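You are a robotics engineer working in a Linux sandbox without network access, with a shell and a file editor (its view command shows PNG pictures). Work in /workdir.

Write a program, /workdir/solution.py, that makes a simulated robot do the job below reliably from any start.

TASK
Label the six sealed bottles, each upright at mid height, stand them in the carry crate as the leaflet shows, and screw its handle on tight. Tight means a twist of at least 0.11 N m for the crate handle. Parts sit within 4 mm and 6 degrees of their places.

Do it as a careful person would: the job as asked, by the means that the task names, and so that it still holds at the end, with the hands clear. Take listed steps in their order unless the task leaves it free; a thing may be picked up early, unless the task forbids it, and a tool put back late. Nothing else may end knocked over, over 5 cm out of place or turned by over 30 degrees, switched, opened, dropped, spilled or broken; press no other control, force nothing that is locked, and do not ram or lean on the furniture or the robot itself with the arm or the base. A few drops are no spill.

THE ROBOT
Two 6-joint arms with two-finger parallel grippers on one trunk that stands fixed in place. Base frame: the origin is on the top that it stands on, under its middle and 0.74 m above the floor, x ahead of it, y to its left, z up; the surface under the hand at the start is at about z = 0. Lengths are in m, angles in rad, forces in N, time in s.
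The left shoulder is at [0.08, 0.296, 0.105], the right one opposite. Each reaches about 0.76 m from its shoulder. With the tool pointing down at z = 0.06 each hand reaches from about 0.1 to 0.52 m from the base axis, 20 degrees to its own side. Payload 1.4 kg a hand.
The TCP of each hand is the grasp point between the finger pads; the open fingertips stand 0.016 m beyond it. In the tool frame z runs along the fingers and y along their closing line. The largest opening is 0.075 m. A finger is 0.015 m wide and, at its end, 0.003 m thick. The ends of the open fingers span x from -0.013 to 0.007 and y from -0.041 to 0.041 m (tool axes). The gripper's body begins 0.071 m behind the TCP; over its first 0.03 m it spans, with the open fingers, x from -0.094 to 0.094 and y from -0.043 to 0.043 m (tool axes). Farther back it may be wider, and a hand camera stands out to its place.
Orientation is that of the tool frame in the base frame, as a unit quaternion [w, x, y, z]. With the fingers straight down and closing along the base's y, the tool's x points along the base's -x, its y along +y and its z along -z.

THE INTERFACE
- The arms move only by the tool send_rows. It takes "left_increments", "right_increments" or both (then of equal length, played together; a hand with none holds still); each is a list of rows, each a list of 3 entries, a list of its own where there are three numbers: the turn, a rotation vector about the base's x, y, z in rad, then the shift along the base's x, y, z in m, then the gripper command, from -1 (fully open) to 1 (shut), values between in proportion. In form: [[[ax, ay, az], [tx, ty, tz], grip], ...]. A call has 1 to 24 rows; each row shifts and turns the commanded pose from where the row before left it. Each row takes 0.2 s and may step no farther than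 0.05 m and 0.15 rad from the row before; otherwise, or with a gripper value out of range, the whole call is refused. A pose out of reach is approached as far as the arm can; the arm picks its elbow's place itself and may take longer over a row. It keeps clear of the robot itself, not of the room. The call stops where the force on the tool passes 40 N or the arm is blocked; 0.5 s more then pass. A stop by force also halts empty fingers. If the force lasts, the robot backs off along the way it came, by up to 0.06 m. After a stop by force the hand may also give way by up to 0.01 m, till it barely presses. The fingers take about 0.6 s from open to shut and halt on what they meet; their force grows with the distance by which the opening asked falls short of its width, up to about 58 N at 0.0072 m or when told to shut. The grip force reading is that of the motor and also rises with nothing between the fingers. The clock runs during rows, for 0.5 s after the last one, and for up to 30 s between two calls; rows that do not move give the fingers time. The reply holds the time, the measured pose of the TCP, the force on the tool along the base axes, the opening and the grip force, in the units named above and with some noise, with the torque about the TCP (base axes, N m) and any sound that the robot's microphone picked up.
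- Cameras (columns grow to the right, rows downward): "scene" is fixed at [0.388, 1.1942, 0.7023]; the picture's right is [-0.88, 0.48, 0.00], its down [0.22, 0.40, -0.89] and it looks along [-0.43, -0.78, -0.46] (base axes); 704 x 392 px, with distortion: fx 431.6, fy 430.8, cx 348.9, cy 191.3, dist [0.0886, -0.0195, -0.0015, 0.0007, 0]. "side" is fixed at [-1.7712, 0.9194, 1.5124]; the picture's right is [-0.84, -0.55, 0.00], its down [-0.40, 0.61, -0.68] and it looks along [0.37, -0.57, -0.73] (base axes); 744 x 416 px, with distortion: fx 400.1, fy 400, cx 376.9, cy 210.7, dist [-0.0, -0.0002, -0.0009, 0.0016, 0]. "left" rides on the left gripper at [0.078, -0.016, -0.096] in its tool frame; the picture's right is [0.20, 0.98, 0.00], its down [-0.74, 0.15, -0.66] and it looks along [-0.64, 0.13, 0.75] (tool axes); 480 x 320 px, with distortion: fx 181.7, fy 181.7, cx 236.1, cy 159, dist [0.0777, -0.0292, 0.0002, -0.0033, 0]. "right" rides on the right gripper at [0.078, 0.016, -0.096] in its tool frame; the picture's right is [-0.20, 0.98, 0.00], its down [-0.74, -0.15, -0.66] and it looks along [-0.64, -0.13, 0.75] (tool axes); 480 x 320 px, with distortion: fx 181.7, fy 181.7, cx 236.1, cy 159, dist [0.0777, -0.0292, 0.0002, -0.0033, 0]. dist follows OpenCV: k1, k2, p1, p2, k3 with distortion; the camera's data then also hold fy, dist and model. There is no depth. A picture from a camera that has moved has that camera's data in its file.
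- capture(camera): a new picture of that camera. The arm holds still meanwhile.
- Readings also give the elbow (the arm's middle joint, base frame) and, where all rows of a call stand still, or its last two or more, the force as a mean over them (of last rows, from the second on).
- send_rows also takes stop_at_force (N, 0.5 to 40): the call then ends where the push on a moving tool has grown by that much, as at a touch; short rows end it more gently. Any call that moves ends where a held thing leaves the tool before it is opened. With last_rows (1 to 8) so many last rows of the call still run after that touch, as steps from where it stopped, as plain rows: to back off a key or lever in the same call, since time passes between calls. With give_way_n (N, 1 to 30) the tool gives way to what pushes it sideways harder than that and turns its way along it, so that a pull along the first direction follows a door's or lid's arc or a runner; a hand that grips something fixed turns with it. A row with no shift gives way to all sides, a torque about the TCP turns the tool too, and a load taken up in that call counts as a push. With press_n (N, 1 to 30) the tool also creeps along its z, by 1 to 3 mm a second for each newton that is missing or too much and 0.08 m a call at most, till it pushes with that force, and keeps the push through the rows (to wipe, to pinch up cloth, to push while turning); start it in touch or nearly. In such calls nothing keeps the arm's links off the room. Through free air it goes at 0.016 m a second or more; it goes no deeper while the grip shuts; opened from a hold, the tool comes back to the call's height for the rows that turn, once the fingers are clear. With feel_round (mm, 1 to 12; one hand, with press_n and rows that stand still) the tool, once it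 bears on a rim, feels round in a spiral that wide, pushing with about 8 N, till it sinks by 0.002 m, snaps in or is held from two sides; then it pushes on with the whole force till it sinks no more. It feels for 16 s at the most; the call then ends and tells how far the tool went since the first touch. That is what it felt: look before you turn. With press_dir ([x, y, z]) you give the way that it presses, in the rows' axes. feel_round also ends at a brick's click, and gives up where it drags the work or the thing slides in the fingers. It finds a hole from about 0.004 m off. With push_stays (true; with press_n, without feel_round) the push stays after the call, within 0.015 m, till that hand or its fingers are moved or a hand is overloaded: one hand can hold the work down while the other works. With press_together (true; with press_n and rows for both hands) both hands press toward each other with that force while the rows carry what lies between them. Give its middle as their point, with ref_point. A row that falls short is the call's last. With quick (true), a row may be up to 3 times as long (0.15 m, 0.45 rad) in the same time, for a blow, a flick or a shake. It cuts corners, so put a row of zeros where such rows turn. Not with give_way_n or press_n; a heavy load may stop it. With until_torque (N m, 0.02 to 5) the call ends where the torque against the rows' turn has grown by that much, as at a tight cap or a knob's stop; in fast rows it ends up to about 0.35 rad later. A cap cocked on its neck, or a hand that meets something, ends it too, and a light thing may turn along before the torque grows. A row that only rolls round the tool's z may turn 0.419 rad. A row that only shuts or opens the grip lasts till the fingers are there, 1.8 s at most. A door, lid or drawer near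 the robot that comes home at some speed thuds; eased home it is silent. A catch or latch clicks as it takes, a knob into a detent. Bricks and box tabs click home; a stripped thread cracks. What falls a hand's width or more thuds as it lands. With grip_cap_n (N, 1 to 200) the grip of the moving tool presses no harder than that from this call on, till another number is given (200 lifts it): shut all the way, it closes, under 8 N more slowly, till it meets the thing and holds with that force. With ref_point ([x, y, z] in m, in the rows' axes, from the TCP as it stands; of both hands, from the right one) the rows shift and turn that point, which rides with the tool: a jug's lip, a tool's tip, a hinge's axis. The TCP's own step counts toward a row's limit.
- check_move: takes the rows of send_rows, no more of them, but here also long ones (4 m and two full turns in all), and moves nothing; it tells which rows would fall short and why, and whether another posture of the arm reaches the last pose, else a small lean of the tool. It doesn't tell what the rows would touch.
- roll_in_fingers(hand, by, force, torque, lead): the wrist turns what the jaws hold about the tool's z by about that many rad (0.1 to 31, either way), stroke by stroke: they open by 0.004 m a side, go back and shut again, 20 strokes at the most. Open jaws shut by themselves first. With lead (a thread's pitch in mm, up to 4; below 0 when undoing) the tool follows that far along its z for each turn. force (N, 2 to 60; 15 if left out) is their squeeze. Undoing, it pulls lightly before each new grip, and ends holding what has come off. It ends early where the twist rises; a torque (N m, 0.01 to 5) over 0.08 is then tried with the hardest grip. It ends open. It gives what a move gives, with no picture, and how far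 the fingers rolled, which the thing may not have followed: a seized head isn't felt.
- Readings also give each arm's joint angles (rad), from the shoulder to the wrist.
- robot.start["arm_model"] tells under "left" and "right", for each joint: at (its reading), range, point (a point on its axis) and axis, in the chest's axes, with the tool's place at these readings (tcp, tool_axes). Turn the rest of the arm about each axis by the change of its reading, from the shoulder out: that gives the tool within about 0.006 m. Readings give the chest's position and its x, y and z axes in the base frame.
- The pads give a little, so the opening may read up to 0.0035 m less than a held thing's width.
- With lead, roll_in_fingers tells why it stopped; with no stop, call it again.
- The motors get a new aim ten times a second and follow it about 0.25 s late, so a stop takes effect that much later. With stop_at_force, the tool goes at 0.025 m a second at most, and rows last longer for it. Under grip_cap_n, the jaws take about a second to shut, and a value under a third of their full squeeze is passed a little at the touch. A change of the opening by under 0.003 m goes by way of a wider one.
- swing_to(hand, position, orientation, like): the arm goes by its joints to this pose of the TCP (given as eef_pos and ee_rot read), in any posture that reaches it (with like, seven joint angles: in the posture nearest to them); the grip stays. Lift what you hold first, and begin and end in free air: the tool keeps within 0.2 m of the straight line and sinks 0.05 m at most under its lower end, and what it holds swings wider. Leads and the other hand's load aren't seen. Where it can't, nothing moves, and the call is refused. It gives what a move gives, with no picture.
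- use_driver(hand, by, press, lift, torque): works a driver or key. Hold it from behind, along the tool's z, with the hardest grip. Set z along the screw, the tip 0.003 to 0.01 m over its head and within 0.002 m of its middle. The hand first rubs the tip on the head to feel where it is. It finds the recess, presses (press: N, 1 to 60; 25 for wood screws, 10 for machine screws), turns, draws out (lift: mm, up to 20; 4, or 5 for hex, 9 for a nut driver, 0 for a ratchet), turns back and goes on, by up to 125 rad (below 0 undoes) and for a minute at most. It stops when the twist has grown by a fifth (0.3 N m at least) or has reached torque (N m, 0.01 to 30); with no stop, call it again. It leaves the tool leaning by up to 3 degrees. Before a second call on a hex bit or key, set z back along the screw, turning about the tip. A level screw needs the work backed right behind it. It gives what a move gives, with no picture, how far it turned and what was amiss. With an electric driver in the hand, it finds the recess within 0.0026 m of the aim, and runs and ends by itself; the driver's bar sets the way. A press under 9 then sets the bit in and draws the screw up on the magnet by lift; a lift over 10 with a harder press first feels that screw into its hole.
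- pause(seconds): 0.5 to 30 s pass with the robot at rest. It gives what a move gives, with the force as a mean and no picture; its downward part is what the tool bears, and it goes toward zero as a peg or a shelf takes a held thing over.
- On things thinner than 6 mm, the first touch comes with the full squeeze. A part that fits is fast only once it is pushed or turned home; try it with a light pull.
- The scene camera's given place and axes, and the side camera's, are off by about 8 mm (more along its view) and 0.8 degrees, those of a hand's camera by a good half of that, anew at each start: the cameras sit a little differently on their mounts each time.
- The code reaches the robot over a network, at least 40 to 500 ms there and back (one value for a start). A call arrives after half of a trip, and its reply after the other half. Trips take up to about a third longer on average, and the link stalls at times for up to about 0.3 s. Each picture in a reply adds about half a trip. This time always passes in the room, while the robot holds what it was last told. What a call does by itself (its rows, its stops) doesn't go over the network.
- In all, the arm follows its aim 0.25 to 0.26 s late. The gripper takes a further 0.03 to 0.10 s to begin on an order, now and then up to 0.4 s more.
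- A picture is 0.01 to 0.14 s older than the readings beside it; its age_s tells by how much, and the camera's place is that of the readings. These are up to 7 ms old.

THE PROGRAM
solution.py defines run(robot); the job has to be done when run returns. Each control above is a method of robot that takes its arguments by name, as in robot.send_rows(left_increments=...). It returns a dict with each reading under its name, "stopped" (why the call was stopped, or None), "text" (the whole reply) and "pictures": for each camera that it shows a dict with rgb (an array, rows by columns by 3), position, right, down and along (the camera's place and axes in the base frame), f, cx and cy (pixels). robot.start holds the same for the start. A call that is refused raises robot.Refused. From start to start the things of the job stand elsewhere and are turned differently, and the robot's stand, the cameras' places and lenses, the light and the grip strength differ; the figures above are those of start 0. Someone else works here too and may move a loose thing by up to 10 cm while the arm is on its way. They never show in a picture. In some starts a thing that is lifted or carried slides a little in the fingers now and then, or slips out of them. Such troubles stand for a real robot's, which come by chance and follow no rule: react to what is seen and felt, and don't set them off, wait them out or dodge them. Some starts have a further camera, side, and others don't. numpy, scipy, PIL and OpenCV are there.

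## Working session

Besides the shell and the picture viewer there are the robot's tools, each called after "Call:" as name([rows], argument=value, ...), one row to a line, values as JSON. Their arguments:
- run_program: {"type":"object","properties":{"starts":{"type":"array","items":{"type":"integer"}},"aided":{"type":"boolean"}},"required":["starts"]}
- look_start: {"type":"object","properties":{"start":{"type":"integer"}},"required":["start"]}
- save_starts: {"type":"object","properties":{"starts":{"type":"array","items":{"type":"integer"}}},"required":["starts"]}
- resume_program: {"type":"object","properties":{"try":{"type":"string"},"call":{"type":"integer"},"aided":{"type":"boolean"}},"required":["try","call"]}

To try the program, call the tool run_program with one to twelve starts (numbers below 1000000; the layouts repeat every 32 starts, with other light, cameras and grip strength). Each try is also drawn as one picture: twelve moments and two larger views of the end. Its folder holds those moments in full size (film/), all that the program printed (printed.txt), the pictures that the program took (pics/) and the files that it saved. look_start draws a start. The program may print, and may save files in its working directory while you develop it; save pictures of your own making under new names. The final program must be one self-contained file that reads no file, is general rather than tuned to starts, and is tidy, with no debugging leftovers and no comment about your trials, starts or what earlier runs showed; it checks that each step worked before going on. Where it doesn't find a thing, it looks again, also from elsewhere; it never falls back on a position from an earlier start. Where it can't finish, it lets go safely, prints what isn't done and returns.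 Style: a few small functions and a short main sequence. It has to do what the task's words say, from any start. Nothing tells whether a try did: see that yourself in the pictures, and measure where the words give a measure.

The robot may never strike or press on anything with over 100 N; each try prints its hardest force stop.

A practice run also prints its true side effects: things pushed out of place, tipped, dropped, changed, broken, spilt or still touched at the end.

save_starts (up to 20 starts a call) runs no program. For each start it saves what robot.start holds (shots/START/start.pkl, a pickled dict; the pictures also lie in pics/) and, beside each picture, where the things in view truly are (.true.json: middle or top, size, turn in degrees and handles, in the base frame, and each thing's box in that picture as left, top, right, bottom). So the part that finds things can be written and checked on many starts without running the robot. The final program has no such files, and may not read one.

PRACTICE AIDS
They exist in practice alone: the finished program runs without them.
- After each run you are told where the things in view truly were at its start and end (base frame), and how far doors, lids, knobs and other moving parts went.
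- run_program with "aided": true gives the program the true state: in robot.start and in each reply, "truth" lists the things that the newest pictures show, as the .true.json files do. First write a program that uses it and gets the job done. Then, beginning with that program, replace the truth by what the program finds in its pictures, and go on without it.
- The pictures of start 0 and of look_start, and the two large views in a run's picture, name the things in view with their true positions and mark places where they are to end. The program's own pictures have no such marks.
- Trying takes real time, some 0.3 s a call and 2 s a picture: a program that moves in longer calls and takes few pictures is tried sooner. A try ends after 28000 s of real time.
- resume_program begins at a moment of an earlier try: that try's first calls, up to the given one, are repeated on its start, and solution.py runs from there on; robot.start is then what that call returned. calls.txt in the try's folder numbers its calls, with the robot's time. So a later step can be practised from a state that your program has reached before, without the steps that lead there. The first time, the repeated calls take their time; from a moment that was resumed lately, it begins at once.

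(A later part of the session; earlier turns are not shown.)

```bash
cd /workdir/src; cat f_survey.py m_main.py
```

```text
# ------------------------------------------------------------------ survey

OUTLOOKS = ([(a, 0.17, 32, 70) for a in (-65, -40, -10, 20, 50, 80)]
            + [(a, 0.17, 32, 0) for a in (75, 50, 25, -5, -35, -60)]
            + [(a, 0.17, 32, -70) for a in (-65, -35, -5, 25, 50)] + [(a, 0.27, 24, -95) for a in (-30, -60)])

# For each shape: the least share of its edges that must be found, its hue and the least share of that.
LOOKS = {CRADLE: (0.22, "wood", 0.4), CRATE: (0.35, "white", 0), HANDLE: (0.12, "red", 0.25), RACK: (0.15, "dark", 0.08),
         LABEL: (0.2, "white", 0.4)}


class Table:
    """What the robot knows of the things on the table. A labelled bottle's x axis goes through its label."""

    def __init__(self):
        self.crate = self.rack = self.cradle = self.handle = self.stand = self.bare = self.bench = self.emblem = None
        self.bottles, self.slots, self.strays, self.stalls = [], list(SLOTS), [], 0
        self.unpressed = self.mounted = False

    @property
    def tight(self):
        """Two strokes in a row on the handle have stalled."""
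        return self.stalls >= 2

    def things(self, *without):
        things = [t for t in [self.crate, self.rack, self.cradle, self.handle, self.stand] + self.bottles + self.strays
                  if t is not None and t not in without]
        return things + [Thing(LABEL, self.rack.pose @ slot) for slot in self.slots if self.rack in things]

    def cell_of(self, bottle):
        misses = [np.linalg.norm((self.crate.pose @ cell)[:2, 3] - bottle.middle[:2]) for cell in CELLS]
        return int(np.argmin(misses)) if bottle.upright and min(misses) < 0.025 else None

    def loose(self):
        return [b for b in self.bottles if self.cell_of(b) is None]

    def crated(self):
        """The bottles in the crate, each with its cell."""
        return {b: CELLS[self.cell_of(b)] for b in self.bottles if self.cell_of(b) is not None}

    def bare_round(self, points):
        """How far the table's top reaches round points without an end or a leaflet."""
        return sample(self.bare, (points[..., :2] - GRID[0, 0]) / CELL)

    def cradled(self, bottle):
        return not bottle.upright and np.linalg.norm((bottle.middle - self.cradle.point(0.02))[:2]) < 0.035


def park_right_arm(robot):
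    arm = Arm(robot, "right")
    arm.rise(0.24)
    arm.follow([arm.joints(shift(0, -2 * BASE[1]) @ tool_pose(polar(-30 * DEG, 0.22, 0.32), -30 * DEG, 42 * DEG))])


def look_round(arm, things, skew):
    """Pictures of the whole table from above the bottles."""
    views = []
    for angle, radius, pitch, roll in OUTLOOKS:
        angle = (angle + skew) * DEG
        arm.travel(arm.eased(tool_pose(polar(angle, radius, 0.24), angle, pitch * DEG, roll * DEG)), things)
        if not views:
            arm.open(OPEN)
        views.append(arm.look())
    return views


def past_foot(view, poses, steps):
    """For poses of the handle, points some mm from its foot, on the side where its shaft ends in a picture."""
    feet, axes = poses[..., None, :3, 3], poses[..., None, :3, 2]
    return feet + MM * np.array(steps)[:, None] * unit(np.cross(axes, np.cross(view.eye - feet, axes)))


def best_pose(views, thing, parts, poses, odds, others):
    """The number of the pose that some pictures support best; the colours of a bottle or a handle count as well."""
    support = sum(edge_support(view, parts, poses, others) for view in views) / len(views)
    if thing.shape is BOTTLE:
        support += 0.15 * (1 + bottle_evidence(views, [view.clear for view in views], thing.colour, poses))
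    if thing.shape is HANDLE:
        at = views[0].project(past_foot(views[0], poses, (0, 4, 9, 12)))
        support += 0.04 * (sample(views[0].clear, at) * sample(views[0].hues["red"], at)) @ [0.3, 0.3, -1, -1]
    return np.argmax(support * odds)


def lengthwise_error(view, pose):
    """How far a lying bottle is off along its axis; the top edge of its filling shows this best."""
    eye = apply(inv(pose), view.eye)
    spins, heights = np.meshgrid(heading(eye) + np.arange(-35, 36, 5) * DEG, FILLED + np.arange(-12, 12.1, 0.25) * MM)
    points = apply(pose, np.dstack([0.0235 * np.cos(spins), 0.0235 * np.sin(spins), heights]))
    blue = np.log(sample(view.smooth, view.project(points))[..., 2] + 10)
    rise = np.median(blue[6:] - blue[:-6], 1)
    return heights[3 + rise.argmax(), 0] - FILLED if rise.max() > 0.25 and 0.035 < eye[2] < FILLED else 0.0


def fit_thing(views, thing, others, parts=None):
    """The small move that brings a thing onto its images, and the share of its edges that are there.

    One close view takes the thing's distance from its height; two give both.
    """
    parts, start = parts or [(thing.shape, np.eye(4))], np.zeros(6)
    if len(views) <= 2:
        moves = lattice((-20, 20, 2), (-20, 20, 2), (-12, 12, 3))
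        poses = np.tile(thing.pose, (len(moves), 1, 1))
        poses[:, :3, 3] += moves * MM
        start[:3] = MM * moves[best_pose(views, thing, parts, poses, 1 - ((moves / [63, 63, 35]) ** 2).sum(1), others)]
    spin = 1e-5 if thing.shape is BOTTLE and thing.upright else 0.08
    pose, hits = fit_edges(views, parts, lambda x: about(thing.middle, twist(x)) @ thing.pose, start,
                           [0.01, 0.01, 0.005 if len(views) == 2 else 0.0015, 0.008, 0.008, spin], (4, 3, 2, 2, 1.5, 1.5), others)
    if thing.shape is BOTTLE and not thing.upright and len(views) == 1:
        pose = pose @ shift(z=lengthwise_error(views[0], pose))
    return pose @ inv(thing.pose), hits


def level_part(move, point):
    """The part of a move that keeps a thing flat on the table."""
    return about(point, on_table(*(apply(move, point) - point)[:2], heading(move[:3, 0])))


def find_thing(top, shape, guesses, before, others, contents=(), height=0.0):
    """Fit a shape at each guessed pose; the best one counts. What was seen from close by is sought near its place."""
    known = before is not None and before.confirmed
    poses = [pose @ shift(z=height) for pose in guesses(top, before.place if known else None)]
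    if before is not None and shape is CRATE:
        poses = [pose if pose[:3, 0] @ before.pose[:3, 0] > 0 else pose @ turn(2, np.pi) for pose in poses]
    rated = []
    for k, pose in enumerate([before.pose] + poses if known else poses):
        thing = Thing(shape, pose)
        move, hits = fit_thing(top.views, thing, others, [(shape, np.eye(4)), *contents])
        thing.pose, thing.confirmed = level_part(move, thing.middle) @ pose, known
        rated.append((hits * (1.2 if k == 0 else 1), thing))
    return max(rated, key=lambda pair: pair[0])[1]


def find_label(views, bottle, others, move=np.eye(4)):
    """Turn a bottle's x axis to its label. Gives the label's height on it, or None if none is in view."""
    spins, heights = np.meshgrid(np.arange(0, 360, 2) * DEG, np.arange(25, 126) * MM)
    outward = np.c_[np.cos(spins).ravel(), np.sin(spins).ravel(), np.zeros(spins.size)]
    points = apply(move @ bottle.pose, 0.0252 * outward + np.outer(heights, [0, 0, 1]))
    outward, total, count = outward @ (move @ bottle.pose)[:3, :3].T, 0.0, 0.3
    for view in views:
        _, saturation, value = cv2.cvtColor(sample(view.smooth, view.project(points))[None], cv2.COLOR_RGB2HSV)[0].T
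        seen = view.shows(points, others) * np.clip(5 * (unit(view.eye - points) * outward).sum(1) - 1, 0, 1)
        total, count = total + seen * np.clip(np.minimum((0.2 - saturation) / 0.08, (value - 50) / 30), -1, 1), count + seen
    unrolled = np.tile((total / count).reshape(spins.shape).astype(np.float32), 3)
    paper, margin = (cv2.blur(unrolled, size)[:, 180:360] for size in ((49, 41), (59, 51)))
    score = paper - 0.75 * margin
    best = np.clip(score - 0.96 * score.max(), 0, None)
    if score.max() < 0.25:
        return None
    bottle.pose, bottle.spin_known = bottle.pose @ turn(2, np.angle((best * np.exp(1j * spins)).sum())), True
    return (best * heights).sum() / best.sum()


def find_bar(views, handle):
    """Turn a standing handle to where its bar is reddest."""
    bar = patch((-26, 26), (-4, 4)) + [0, 0, BAR]
    handle.pose = max((handle.pose @ turn(2, yaw) for yaw in HALF_TURN),
                      key=lambda pose: sum(share(view, "red", apply(pose, bar)) for view in views))


def recognise(bottles, before):
    """Carry over what was known of the bottles to those seen now, nearest pairs first."""
    pairs = sorted(((np.linalg.norm(new.middle - old.middle), i, j) for i, new in enumerate(bottles)
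                    for j, old in enumerate(before) if new.colour == old.colour))
    while pairs:
        distance, i, j = pairs[0]
        new, old = bottles[i], before[j]
        new.labelled = old.labelled
        if old.spin_known and distance < 0.015 and new.pose[:3, 2] @ old.pose[:3, 2] > 0.9:
            new.pose, new.spin_known = shift(*(new.middle - old.middle)[:2]) @ old.pose, True
        pairs = [p for p in pairs if p[1] != i and p[2] != j]


def find_free_labels(top, table):
    """The labels not yet stuck are on the rack, or have fallen on the table or on the bottle in the cradle."""
    paper, stuck = top.hue("white", 0.045, (-8, 8), (-8, 8)), sum(b.labelled for b in table.bottles)
    white = [at_place(paper, table.rack.pose @ slot) for slot in SLOTS]
    table.slots = [SLOTS[k] for k in np.argsort(white)[stuck:] if white[k] > 0.62 or table.emblem is None]
    lost = 6 - stuck - len(table.slots)
    guesses = stray_guesses(top, table.things(*table.strays), lost)
    table.strays = [fallen(pose[:3, 3], 0) for pose in guesses]
    table.unpressed = lost > len(guesses) and any(
        table.cradled(b) and not b.labelled and find_label(top.views, b, table.things(b)) for b in table.bottles)


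def find_all(views, table):
    """Find everything in the views. Bottles that were in the crate stay there, wherever it is."""
    top, cells = Overhead(views), table.crated()
    table.crate = find_thing(top, CRATE, crate_guesses, table.crate, [], [(BOTTLE, cell) for cell in cells.values()])
    for bottle, cell in cells.items():
        bottle.pose = table.crate.pose @ cell
    loose = find_bottles(top, list(cells))
    if len(loose) + len(cells) < 6:
        raise Setback("a bottle is out of sight")
    recognise(loose, [b for b in table.bottles if b not in cells])
    table.bottles = bottles = loose + list(cells)
    table.cradle = find_thing(top, CRADLE, cradle_guesses, table.cradle, bottles)
    table.rack = find_thing(top, RACK, rack_guesses, table.rack, bottles)
    if table.rack.pose[0, 0] > 0:
        table.rack.pose = table.rack.pose @ turn(2, np.pi)
    if table.mounted:
        table.handle = Thing(HANDLE, shift(*table.crate.place[:2], table.handle.place[2]))
        find_bar(views, table.handle)
    else:
        table.handle = find_thing(top, HANDLE, handle_guesses, table.handle, bottles, height=0.01)
        table.stand = Thing(STAND, on_table(*table.handle.place[:2]))
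    for bottle in loose:
        if not bottle.upright:
            bottle.pose[2, 3] = 0.043 if table.cradled(bottle) else 0.025
        move, _ = fit_thing(views, bottle, table.things(bottle))
        bottle.pose = level_part(move, bottle.middle) @ bottle.pose
        if bottle.labelled:
            find_label(views, bottle, table.things(bottle))
    find_free_labels(top, table)
    bare = top.level(0.0)["table"] > 0.2
    for bottle in bottles:
        bare |= bottle.distance(np.dstack([GRID, np.full(bare.shape, 0.025)])) < 0.02
    table.bare = cv2.distanceTransform(cv2.medianBlur(bare.astype(np.uint8), 5), cv2.DIST_L2, 5) * CELL


def survey(arm, table, skew):
    """Look at the whole table and find everything anew."""
    views = look_round(arm, table.things(), skew)
    arm.gain = white_balance(views)
    arm.offsets, arm.mount = calibrate(views)
    arm.base = base_error(arm.offsets)
    find_all(views, table)


def in_hand(arm, view):
    """What the hand holds, in the base frame."""
    return [] if arm.load is None else [Thing(arm.load.shape, view.tool @ arm.load.pose)]


def is_there(view, thing, pose, hits, others):
    """Whether the share of edges found, and the colours at a pose, are those of a thing."""
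    core = apply(pose, thing.shape.bulk[0].core())
    if thing.shape is BOTTLE:
        mask = unhidden(view, [o for o in others if o.shape is BOTTLE and o.hides(core, view.eye).any()])
        return hits > 0.2 and bottle_evidence([view], [mask], thing.colour, pose[None])[0] > 0
    least_hits, hue, least_share = LOOKS[thing.shape]
    return hits > least_hits and share(view, hue, core, others) >= least_share and share(view, "table", core, others) < 0.2


def locate(arm, view, thing, others, parts=None, more=()):
    """Find a thing near its place in a close picture, or more. Gives the move that brings planned poses along."""
    others = others + in_hand(arm, view)
    move, hits = fit_thing([view, *more], thing, others, parts)
    if not is_there(view, thing, move @ thing.pose, hits, others):
        raise Setback("a thing is not where it was")
    thing.pose, thing.confirmed = level_part(move, thing.middle) @ thing.pose, True
    return move


def check_load(arm, view, swing=15):
    """Measure how the held thing sits in the fingers; it may have slid, or swung by some degrees about their closing line.

    Gives the move, in tool axes, that makes up for it.
    """
    load, before = arm.load, arm.load.pose
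    shape, start, spans = load.shape, np.zeros(6), (8, 5, 3, 2, 1.5)
    if shape is BOTTLE:
        facing_eye = turn(2, heading(apply(inv(view.tool @ before), view.eye)))
        shape = Shape(shape.solids, shape.bulk, [carried(facing_eye, CLOSE_EDGES)], shape.soft)
    parts = [(shape, np.eye(4))]
    if shape is not LABEL:
        slips = lattice((-12, 14, 2), (-6, 24, 2), (-swing, swing, 1.5))
        moves = np.insert(slips, [1, 2, 3], 0, 1) * [MM, 0, MM, 0, DEG, 0]
        poses = view.tool @ np.array([twist(move) for move in moves]) @ before
        start = moves[best_pose([view], load.thing, parts, poses, 1 - ((slips / [40, 70, 2.7 * swing]) ** 2).sum(1), [])]
        spans = spans[2:]
    pose, _ = fit_edges([view], parts, lambda x: view.tool @ twist(start + x) @ before, np.zeros(6),
                        [0.002, 0.0005, 0.0015, 0.008, 0.04, 1e-5], spans)
    load.pose = inv(view.tool) @ pose
    return before @ inv(load.pose)
# -------------------------------------------------------------------- main

def put_back(arm, table):
    """Return what the hand holds to where it was taken from."""
    load = arm.load
    if load.shape is HANDLE and abs(grip_pitch(load.first) - grip_pitch(load.pose)) > 7 * DEG:
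        pivot_handle(arm, table, grip_pitch(load.first))
    view = go_to(arm, table, load.way[-1], None, load.thing)
    (check_handle if load.shape is HANDLE else check_load)(arm, view, 15)
    *down, home = (arm.eased(T @ load.first @ inv(load.pose)) for T in load.way[::-1])
    arm.glide(*down, step=0.008)
    if load.shape is not HANDLE:
        arm.settle(down[-1])
        arm.glide(shift(z=-0.002) @ home, step=0.004)
    elif not peck(arm, shift(z=0.004) @ down[-1], PECKS[:19], np.inf):
        raise Setback("the handle does not go back into its stand")
    arm.open(load.gap)


def back_off(arm):
    clear = arm.eased(shift(z=0.045) @ arm.target)
    if arm.reaches(clear):
        arm.glide(clear, step=0.008)


def let_go(arm, table):
    """After a setback: set down what the hand still holds, open it and draw it back."""
    load = arm.load
    if load is not None and abs(arm.gap - load.width) < 0.005:
        back_off(arm)
        if load.shape is BOTTLE and not load.thing.upright and load.width < 0.04:
            stand_down(arm, table, load.thing)
        else:
            put_back(arm, table)
    else:
        arm.open(min(arm.gap + 0.012, OPEN))
    back_off(arm)


def attempt(action, *arguments):
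    """Tells whether an action went through."""
    try:
        action(*arguments)
        return True
    except Setback as trouble:
        print(f"setback: {trouble}")
        return False


def work(arm, table, skew, budget):
    survey(arm, table, skew)
    for _ in budget:
        if not (labelling_step(arm, table) or crating_step(arm, table) or handle_step(arm, table)):
            return


def report(table):
    missing = {"bottles to label": 6 - sum(b.labelled for b in table.bottles), "bottles to crate": 6 - len(table.crated()),
               "handle to screw tight": int(not table.tight)}
    print("not done: " + ", ".join(f"{n} {what}" for what, n in missing.items() if n) if any(missing.values()) else "done")


def run(robot):
    park_right_arm(robot)
    arm, table = Arm(robot, "left"), Table()
    arm.rise(0.24)
    budget = iter(range(130))
    for skew in (0, 6, -6, 3, -3, 9, -9, 0):
        if attempt(work, arm, table, skew, budget):
            break
        if not attempt(let_go, arm, table):
            attempt(let_go, arm, table)
    attempt(arm.travel, fk(HIGHWAY + [-60 * DEG, 0, 0, 0, 0, 0]), table.things())
    report(table)
```

```bash
cd /workdir/src; cat g_bottles.py h_labels.py j_steps.py
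```

```text
# ----------------------------------------------------------------- bottles

WIDE, BODY_GAP, LOOSE, CAP_GAP = 0.066, 0.0485, 0.046, 0.032
FIRM, LIGHT = 60, 10
HANG = 11 * DEG
LEVEL_PITCHES = np.array([5, -5, 15, -12, 25]) * DEG
ASIDE = np.array([0, 20, -20, 40, -40, 60, -60, 80, -80, 100, -100]) * DEG


def as_load(thing, grip, pose=None):
    """A thing as the tool will hold it: its pose in tool axes."""
    return Plan(thing=thing, shape=thing.shape, pose=inv(grip) @ (thing.pose if pose is None else pose))


def pick_plan(arm, bottle, grip, pitch=None):
    """The way to a standing bottle's cap and up with it; backward, it sets a bottle down."""
    ready, lifted, load = arm.eased(grip @ shift(z=-0.045)), arm.eased(shift(z=0.02) @ grip), as_load(bottle, grip)
    return Plan(act=pick_up, bottle=bottle, ready=ready, grip=grip, lifted=lifted, load=load, pitch=pitch,
                legs=[([ready, grip], WIDE, None), ([lifted], CAP_GAP, load)])


def pick_plans(arm, bottle, pitches, turns=ASIDE):
    cap = bottle.point(z=CAP_HEIGHT)
    return (pick_plan(arm, bottle, tool_pose(cap, bearing(cap) + aside, pitch * DEG), pitch)
            for pitch in pitches for aside in turns)


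def go_to(arm, table, pose, gap=None, *without):
    """Travel to a pose and take a picture there. The fingers take their opening on the way."""
    if gap is not None:
        arm.jaws, arm.gap = 1 - 2 * gap / OPEN, max(gap, arm.gap)
    arm.travel(pose, table.things(*without))
    return arm.look()


def pick_up(arm, table, plan):
    bottle = plan.bottle
    view = go_to(arm, table, plan.ready, WIDE)
    move = locate(arm, view, bottle, table.things(bottle))
    arm.settle(move @ plan.grip)
    arm.take(plan.load, CAP_GAP, FIRM, [arm.eased(move @ plan.lifted)])


def raise_plan(arm, bottle, way, first, last):
    """Lift a lying bottle by its cap, so that it swings down between the fingers.

    The hand faces the way the cap points (1) or against it (-1); its pitch goes from first to last.
    In the second case it grips higher, or the bottle's shoulder would catch on the fingertips.
    """
    yaw, height = heading(bottle.pose[:3, 2]), CAP_HEIGHT + 0.003 * (way < 0)
    cap, facing_yaw = bottle.point(z=height), yaw if way > 0 else yaw + np.pi
    grip = tool_pose(cap + [0, 0, 0.001], facing_yaw, first)
    arc = (apply(shift(*bottle.place) @ turn(2, yaw) @ turn(1, angle * DEG), [0, 0, height]) for angle in (78, 66, 54, 42, 38, 38))
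    path = [arm.eased(tool_pose(point + [0, 0, up], facing_yaw, pitch))
            for point, up, pitch in zip(arc, (0.005,) * 4 + (0.02, 0.04), np.linspace(first, last, 6))]
    hanging = about(cap, turn(2, yaw) @ turn(1, HANG - np.pi / 2) @ turn(2, -yaw)) @ bottle.pose
    load = as_load(bottle, tool_pose(cap, facing_yaw, last), hanging)
    ready = arm.eased(shift(z=0.055) @ grip)
    return Plan(act=raise_up, bottle=bottle, ready=ready, grip=grip, path=path, load=load,
                legs=[([ready, grip], LOOSE + 0.008, None), (path, CAP_GAP, None), (path[-1:], CAP_GAP, load)])


def raise_plans(arm, bottle, ways=SIGNS):
    pitches = {1: [(10, 5), (10, 10), (0, 5), (20, 15), (0, -2), (25, 25), (-10, -5)], -1: [(22, 26), (32, 32), (15, 20)]}
    return (raise_plan(arm, bottle, way, first * DEG, last * DEG) for way in ways for first, last in pitches[way])


def raise_up(arm, table, plan):
    bottle = plan.bottle
    view = go_to(arm, table, plan.ready, LOOSE + 0.008)
    move = locate(arm, view, bottle, table.things(bottle, table.cradle))
    arm.settle(move @ plan.grip)
    arm.take(plan.load, CAP_GAP, LIGHT, [arm.eased(level_part(move, bottle.middle) @ T) for T in plan.path], 0.01)
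    arm.squeeze(FIRM)
    check_load(arm, arm.look(), 33)


def lying_in(cradle):
    return Thing(BOTTLE, cradle.pose @ shift(-0.063, 0, 0.043) @ turn(1, np.pi / 2))


def body_grip(bottle, way, pitch, height=0.062):
    return tool_pose(bottle.point(z=height) + [0, 0, 0.002], heading(way * bottle.pose[:3, 2]), pitch)


def carry_plan(arm, bottle, goal, way, pitch):
    """Take a lying bottle round its body and lay it down level, where the goal lies."""
    grip, place = body_grip(bottle, way, pitch), body_grip(goal, way, pitch, 0.066)
    ready, hover, load = arm.eased(shift(z=0.06) @ grip), arm.eased(shift(z=0.05) @ place), as_load(bottle, grip)
    return Plan(act=carry_level, bottle=bottle, goal=goal, ready=ready, grip=grip, hover=hover, place=place, load=load,
                legs=[([ready, grip], OPEN, None), ([ready, hover], BODY_GAP, load), ([place], 0.064, None)])


def carry_level(arm, table, plan):
    bottle, move = plan.bottle, np.eye(4)
    view = go_to(arm, table, plan.ready, OPEN)
    seen = locate(arm, view, bottle, table.things(bottle))
    arm.settle(seen @ plan.grip)
    arm.take(plan.load, BODY_GAP, 35, [seen @ shift(z=0.012) @ plan.grip, seen @ plan.ready])
    view = go_to(arm, table, plan.hover, None, bottle)
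    if table.cradled(plan.goal):
        move = locate(arm, view, table.cradle, table.things(bottle, table.cradle))
    arm.settle(move @ shift(z=0.012) @ plan.place, 0.002)
    arm.glide(move @ shift(z=-0.005) @ plan.place, step=0.004)
    bottle.pose, bottle.spin_known = level_part(move, plan.goal.middle) @ plan.goal.pose, False
    arm.open(0.064)
    arm.glide(move @ plan.hover, step=0.012)


def turning_plans(arm, table, bottle, avoid):
    """Ways to lay a lying bottle on a free spot, turned so that it can be raised from there."""
    spots, others = free_spots(arm, table, [bottle], avoid)[:40], table.things(bottle)
    for way, pitch in product(SIGNS, LEVEL_PITCHES):
        if room_for(arm, carry_plan(arm, bottle, bottle, way, pitch).legs, others) > 0.001:
            for spot, aside in product(spots, (0, 45, -45, 90, -90)):
                goal = Thing(BOTTLE, lying_at(spot, bearing(spot) + aside * DEG))
                if min(table.bare_round(goal.point(z=z)) for z in (0.02, 0.14)) > 0.04:
                    plan = carry_plan(arm, bottle, goal, way, pitch)
                    plan.legs += [([plan.place], BODY_GAP, plan.load)] + next(raise_plans(arm, goal)).legs
                    yield plan


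def free_spots(arm, table, without, avoid=()):
    """Places where a bottle can stand once some things are gone, the roomy ones out of the hand's way first."""
    spots = np.array([polar(angle, radius, 0) for radius in np.arange(0.18, 0.47, 0.02)
                      for angle in np.arange(-80 * DEG, 110 * DEG, 0.02 / radius)])
    room = np.min([np.minimum(t.distance(spots + [0, 0, 0.005]), t.distance(spots + [0, 0, 0.03]))
                   for t in table.things(*without) + [TRUNK, PEDESTAL]], 0) - 0.025
    way = np.ones(len(spots))
    for ball in swept(arm, avoid):
        if ball[2] - ball[3] < 0.17:
            way = np.minimum(way, np.linalg.norm(spots[:, :2] - ball[:2], axis=1) - ball[3] - 0.025)
    radius = np.linalg.norm(spots[:, :2] - BASE, axis=1)
    cost = (3 * np.maximum(0.04 - room, 0) + 3 * np.maximum(0.04 - way, 0) + np.maximum(abs(radius - 0.25) - 0.04, 0)
            + np.maximum(0.17 - np.linalg.norm(spots - table.crate.place, axis=1), 0) + 0.1 * np.minimum(room, 0.1))
    fits = (room > 0.018) & (way > 0.012) & (table.bare_round(spots) > 0.055)
    return spots[fits][np.argsort(cost[fits])]


def stand_plans(arm, table, bottle, avoid):
    """Ways to stand the held bottle on the table, turned so that it can be taken straight to the crate."""
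    upright = inv(arm.load.pose)
    spots = free_spots(arm, table, [bottle], avoid)
    for patient in (True, False):
        for spot in spots[:60] if patient else spots:
            def plan_for(aside):
                stood = Thing(BOTTLE, on_table(*spot[:2], bearing(spot) + aside - facing(upright)), bottle.colour)
                if bottle.spin_known:
                    regrip = wrap(grip_yaw(table, stood) - bearing(spot))
                    return max(abs(aside), abs(regrip)), stood, regrip
                return abs(aside - (ASIDE.max() if bottle.labelled else 0)), stood, 0.0

            for _, stood, regrip in sorted(map(plan_for, ASIDE), key=lambda p: p[0])[:3 if patient else None]:
                plan = pick_plan(arm, stood, stood.pose @ upright)
                if patient:
                    plan.legs += next(pick_plans(arm, stood, [CRATE_PITCH], [np.clip(regrip, -1.6, 1.6)])).legs
                yield plan


def stand_down(arm, table, bottle, avoid=()):
    """Stand the held bottle on a free spot, out of the way of the legs to avoid."""
    others = table.things(bottle)
    plan = choose(arm, stand_plans(arm, table, bottle, avoid), others)
    if plan is None:
        raise Setback("no room to stand a bottle")
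    check_load(arm, go_to(arm, table, plan.lifted, None, bottle))
    grip = arm.eased(plan.bottle.pose @ inv(arm.load.pose), plan.bottle.place, 8 * DEG)
    arm.settle(arm.eased(shift(z=0.008) @ grip), 0.003)
    arm.glide(shift(z=-0.005) @ grip, step=0.004)
    bottle.pose = plan.bottle.pose
    arm.open(WIDE)
    arm.glide(plan.ready, step=0.012)
    view = arm.look()
    move = locate(arm, view, bottle, others)
    if bottle.labelled:
        find_label([view], bottle, others, move @ inv(level_part(move, plan.bottle.middle)))
        if not bottle.spin_known:
            raise Setback("a label is out of sight")


def set_down_if_slid(arm, table, view):
    """Measure the held bottle. If too little of its cap is left between the fingers, stand it down and tell so."""
    check_load(arm, view)
    slid = inv(arm.load.pose)[2, 3] > CAP_HEIGHT + 0.009
    if slid:
        stand_down(arm, table, arm.load.thing)
    return slid


def fetch_plans(arm, table, bottle, ways=SIGNS):
    """All ways to take a bottle from where it is."""
    if bottle.upright:
        yield from pick_plans(arm, bottle, (20, 30, 40, 48, 55))
        return
    if not any(map(table.cradled, table.bottles)):
        yield from (carry_plan(arm, bottle, lying_in(table.cradle), *grip) for grip in product(SIGNS, LEVEL_PITCHES))
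    yield from raise_plans(arm, bottle, ways)


def move_bottle(arm, table, bottles, avoid=()):
    """Put one of some bottles somewhere else. Tells whether one could be got at."""
    for bottle in bottles:
        others = table.things(bottle)
        plan = choose(arm, fetch_plans(arm, table, bottle, [1]), others, 0.001)
        if not (plan or bottle.upright):
            plan = choose(arm, turning_plans(arm, table, bottle, avoid), others) or choose(arm, raise_plans(arm, bottle), others, 0.001)
        if plan:
            plan.act(arm, table, plan)
            if arm.load:
                stand_down(arm, table, bottle, avoid)
            return True
    return False


def clear_round(arm, table, bottle, avoid=()):
    """Move a bottle that is in the way of the hand that comes for another one. Tells whether it did."""
    loose = [b for b in table.loose() if b is not bottle]
    plan = choose(arm, fetch_plans(arm, table, bottle), table.things(bottle, *loose), -0.008)
    return plan is not None and move_bottle(arm, table, in_way(arm, plan.legs, loose), plan.legs + list(avoid))


def plan_with_room(arm, table, plans, without, avoid=()):
    """Choose a plan. If loose bottles are in the way of all good ones, move one aside instead and give None."""
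    loose = [b for b in table.loose() if b not in without]
    fixed, plans = table.things(*without, *loose), list(plans)
    best = choose(arm, plans, fixed, -0.008)
    if best is None:
        raise Setback("a place is out of reach")
    plan = choose(arm, (p for p in plans if not in_way(arm, p.legs, loose, 0.008)), fixed, best.room - 0.004)
    return plan or (None if move_bottle(arm, table, in_way(arm, best.legs, loose), best.legs + list(avoid)) else best)
# ------------------------------------------------------------------ labels

LABEL_GAP = 0.0368


def lay_plan(arm, cradle, load, lean, sway, last):
    """Rest the held bottle's bottom on the cradle's end stop, then let its cap turn in the fingers as it sinks."""
    pivot, yaw = cradle.point(-0.063, 0, 0.035), heading(cradle.pose[:3, 0])
    first, cap = grip_pitch(load.pose) - lean, apply(load.pose, [0, 0, CAP_HEIGHT])

    def pose(t):
        bottom = cradle.pose @ shift(-0.063, 0, 0.031) @ turn(1, lean + t * (np.pi / 2 - lean)) @ shift(0.003 * t - 0.011)
        T = tool_pose(apply(bottom, [0, 0, CAP_HEIGHT]), yaw, first + t * (last - first)) @ shift(*-cap)
        return arm.eased(T, pivot, sway)

    touch, *path = map(pose, np.arange(7) / 6)
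    hover, clear = arm.eased(shift(z=0.022) @ touch, most=14 * DEG), shift(z=0.06) @ path[-1]
    return Plan(angles=(lean, sway, last), hover=hover, touch=touch, path=path, clear=clear,
                legs=[([hover, touch], CAP_GAP, load), (path, CAP_GAP, None), ([path[-1], clear], LOOSE, None)])


def lay_plans(arm, cradle, load):
    return (lay_plan(arm, cradle, load, lean * DEG, sway * DEG, last * DEG)
            for sway, lean, last in product((0, 8, 16, 24), (28, 35, 21, 42), (10, 20, 0)))


def lay_in_cradle(arm, table, bottle, plan):
    view = go_to(arm, table, plan.hover, None, bottle)
    if set_down_if_slid(arm, table, view):
        return
    plan = lay_plan(arm, table.cradle, arm.load, *plan.angles)
    move = locate(arm, view, table.cradle, table.things(bottle, table.cradle))
    arm.settle(arm.eased(move @ shift(z=0.014) @ plan.touch), 0.002)
    arm.glide(move @ plan.touch, step=0.004)
    arm.squeeze(12)
    arm.glide(*(move @ T for T in plan.path), step=0.008)
    bottle.pose = lying_in(table.cradle).pose
    arm.open(LOOSE)
    arm.glide(move @ plan.clear)


def label_grip(crown, pitch):
    """The tool's pose for the label whose crown is at a pose; the fingertips hold its two edges."""
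    return crown @ tool_pose([0, 0, -0.008], np.pi / 2, pitch) @ shift(z=-0.009)


def crown_of(bottle):
    """Where a label belongs on the bottle in the cradle: at its middle, with the label's top toward the cap."""
    return on_table(*bottle.point(z=LABEL_HEIGHT)[:2], heading(bottle.pose[:3, 2]) - np.pi / 2) @ shift(z=0.0682)


def drop_plan(bottle, load, ahead):
    """Let a held label down just over the bottle, after a look from some way ahead."""
    drop = shift(z=0.0105) @ crown_of(bottle) @ inv(load.pose)
    hover = shift(z=0.035) @ drop
    look = shift(*ahead * bottle.pose[:3, 2] + [0, 0, 0.003]) @ hover
    return Plan(look=look, hover=hover, drop=drop, legs=[([look, hover, drop], 0.049, None)])


def rack_plan(arm, table, bottle, slot, pitch):
    label = Thing(LABEL, table.rack.pose @ slot)
    grip = label_grip(label.pose, pitch)
    near, ready, load = arm.eased(shift(z=0.02) @ grip), arm.eased(shift(z=0.045) @ grip), as_load(label, grip)
    drop = drop_plan(bottle, load, 0.075)
    return Plan(slot=slot, ready=ready, near=near, grip=grip, load=load, drop=drop,
                legs=[([ready, near, grip], 0.049, None)] + drop.legs)


def rack_plans(arm, table, bottle):
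    slots = sorted(table.slots, key=lambda slot: reach(apply(table.rack.pose, slot[:3, 3])))
    return (rack_plan(arm, table, bottle, slot, pitch * DEG) for slot in slots for pitch in (5, -3, 13, 21, -10, 29, 37))


def press_plans(bottle):
    for pitch in (5, -3, -10, 13):
        press = shift(z=0.0135) @ label_grip(crown_of(bottle), pitch * DEG)
        over = shift(z=0.035) @ press
        yield Plan(over=over, press=press, legs=[([over], WIDE, None), ([press], 0.015, None)])


def emblems(view, poses):
    """What is printed on a label at each of some poses, less its shading, as unit vectors."""
    a, y = np.meshgrid(np.linspace(-0.62, 0.62, 24), np.linspace(-0.016, 0.016, 24))
    face = np.dstack([0.0252 * np.sin(a), y, 0.0252 * (np.cos(a) - 1)]).reshape(-1, 3)
    grey = np.log(view.smooth.mean(2) + 10)
    ink = np.clip(grey - cv2.medianBlur(grey, 5) / 2 - cv2.GaussianBlur(grey, (0, 0), 2.5) / 2, -0.1, 0.05)
    seen = sample(ink, view.project(face @ np.swapaxes(poses[:, :3, :3], 1, 2) + poses[:, None, :3, 3]))
    return unit(seen - seen.mean(1, keepdims=True))


def take_label(arm, table, plan):
    view = go_to(arm, table, plan.ready, 0.049)
    parts = [(LABEL, plan.slot), (RACK, np.eye(4))] + [(LABEL, slot) for slot in table.slots if slot is not plan.slot]
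    move = locate(arm, view, table.rack, table.things(table.rack), parts)
    if table.emblem is None:
        table.emblem = emblems(view, (move @ plan.load.thing.pose)[None])[0]
    arm.settle(move @ plan.near)
    arm.creep(move @ plan.grip)
    arm.take(plan.load, LABEL_GAP, 5, [move @ plan.near, move @ plan.ready])
    table.slots = [slot for slot in table.slots if slot is not plan.slot]


def set_label(arm, table, bottle, plan):
    view = go_to(arm, table, plan.look)
    slip = check_load(arm, view)
    move = locate(arm, view, bottle, table.things(bottle, table.cradle))
    drop = move @ plan.drop @ slip
    arm.settle(shift(z=0.012) @ drop, 0.0008)
    arm.creep(drop)
    arm.open(arm.gap + 0.008)
    table.unpressed = True
    arm.glide(move @ plan.hover, step=0.01)


def press_label(arm, table, bottle, plan):
    """Press the label down with the fingertips and check where it sits."""
    others = table.things(bottle, table.cradle)
    move = locate(arm, go_to(arm, table, plan.over, WIDE), bottle, others)
    arm.open(0.015)
    arm.settle(move @ shift(z=0.012) @ plan.press, 0.002)
    arm.glide(move @ shift(z=-0.016) @ plan.press, step=0.004)
    arm.glide(move @ plan.over, step=0.01)
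    arm.open(WIDE)
    view, before = arm.look(), bottle.middle
    move = locate(arm, view, bottle, others)
    if find_label([view], bottle, others, move @ inv(level_part(move, before))) is None:
        raise Setback("the label is not on the bottle")
    bottle.labelled, table.unpressed = True, False
# --------------------------------------------------------------- labelling

def laying_grips(arm, cradle):
    """The pitches of a cap grip from which a bottle can be laid in the cradle, each with some ways to do so."""
    loads = {pitch: as_load(Thing(BOTTLE, np.eye(4)), tool_pose([0, 0, CAP_HEIGHT], 0, pitch * DEG))
             for pitch in (30, 37, 44, 23)}
    lays = {pitch: list(islice((p for p in lay_plans(arm, cradle, load) if room_for(arm, p.legs, []) > 0), 12))
            for pitch, load in loads.items()}
    return {pitch: plans for pitch, plans in lays.items() if plans}


def bench_legs(arm, table, grips):
    """What the hand sweeps over the cradle and the rack while it labels a bottle."""
    lying, bare = lying_in(table.cradle), table.things(table.cradle, table.rack, *table.bottles)
    plans = [choose(arm, plans, bare, -1) for plans in (sum(grips.values(), []), raise_plans(arm, lying), press_plans(lying))]
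    plans += [choose(arm, (p for p in rack_plans(arm, table, lying) if p.slot is slot), bare) for slot in table.slots]
    return [leg for plan in plans if plan for leg in plan.legs]


def cradle_next(arm, table, bare, grips, bench):
    """Lay one of the bare bottles in the cradle; those that lie, or stand in the way, go first."""
    first = in_way(arm, bench, bare)
    bare = sorted(bare, key=lambda b: (b.upright, (first + [b]).index(b), reach(b.middle)))
    for bottle in bare:
        if not bottle.upright and (move_bottle(arm, table, [bottle], bench) or clear_round(arm, table, bottle, bench)):
            return
        pick = bottle.upright and choose(arm, pick_plans(arm, bottle, grips), table.things(bottle))
        if pick:
            lay = plan_with_room(arm, table, grips[pick.pitch], [bottle, table.cradle], bench)
            if lay:
                pick_up(arm, table, pick)
                lay_in_cradle(arm, table, bottle, lay)
            return
    if not move_bottle(arm, table, bare, bench) and not any(clear_round(arm, table, b, bench) for b in bare):
        raise Setback("no bare bottle can be got at")


def label_cradled(arm, table, bottle, bench):
    """Take the bottle in the cradle one step further: set a label on it, press that down, or stand the bottle up."""
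    without = [bottle, table.cradle]
    if bottle.labelled:
        plan = plan_with_room(arm, table, raise_plans(arm, bottle), without, bench)
        if plan:
            raise_up(arm, table, plan)
            stand_down(arm, table, bottle, bench)
    elif table.unpressed:
        plan = plan_with_room(arm, table, press_plans(bottle), without, bench)
        if plan:
            press_label(arm, table, bottle, plan)
    elif table.strays:
        stray_step(arm, table, bottle, bench)
    elif table.slots:
        plan = plan_with_room(arm, table, rack_plans(arm, table, bottle), without + [table.rack], bench)
        if plan:
            take_label(arm, table, plan)
            set_label(arm, table, bottle, plan.drop)
    else:
        raise Setback("a label is lost")


def labelling_step(arm, table):
    """Do the next piece of the labelling. Tells whether there was one."""
    bottle = next((b for b in table.bottles if table.cradled(b)), None)
    bare = [b for b in table.bottles if not b.labelled]
    if bottle is None and not bare:
        return False
    if bottle is None or table.bench is None:
        grips = laying_grips(arm, table.cradle)
        table.bench = bench_legs(arm, table, grips)
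    bench = table.bench if bare else []
    if bottle:
        label_cradled(arm, table, bottle, bench)
    elif not (table.strays and stray_step(arm, table, None, bench)):
        cradle_next(arm, table, bare, grips, bench)
    return True
```

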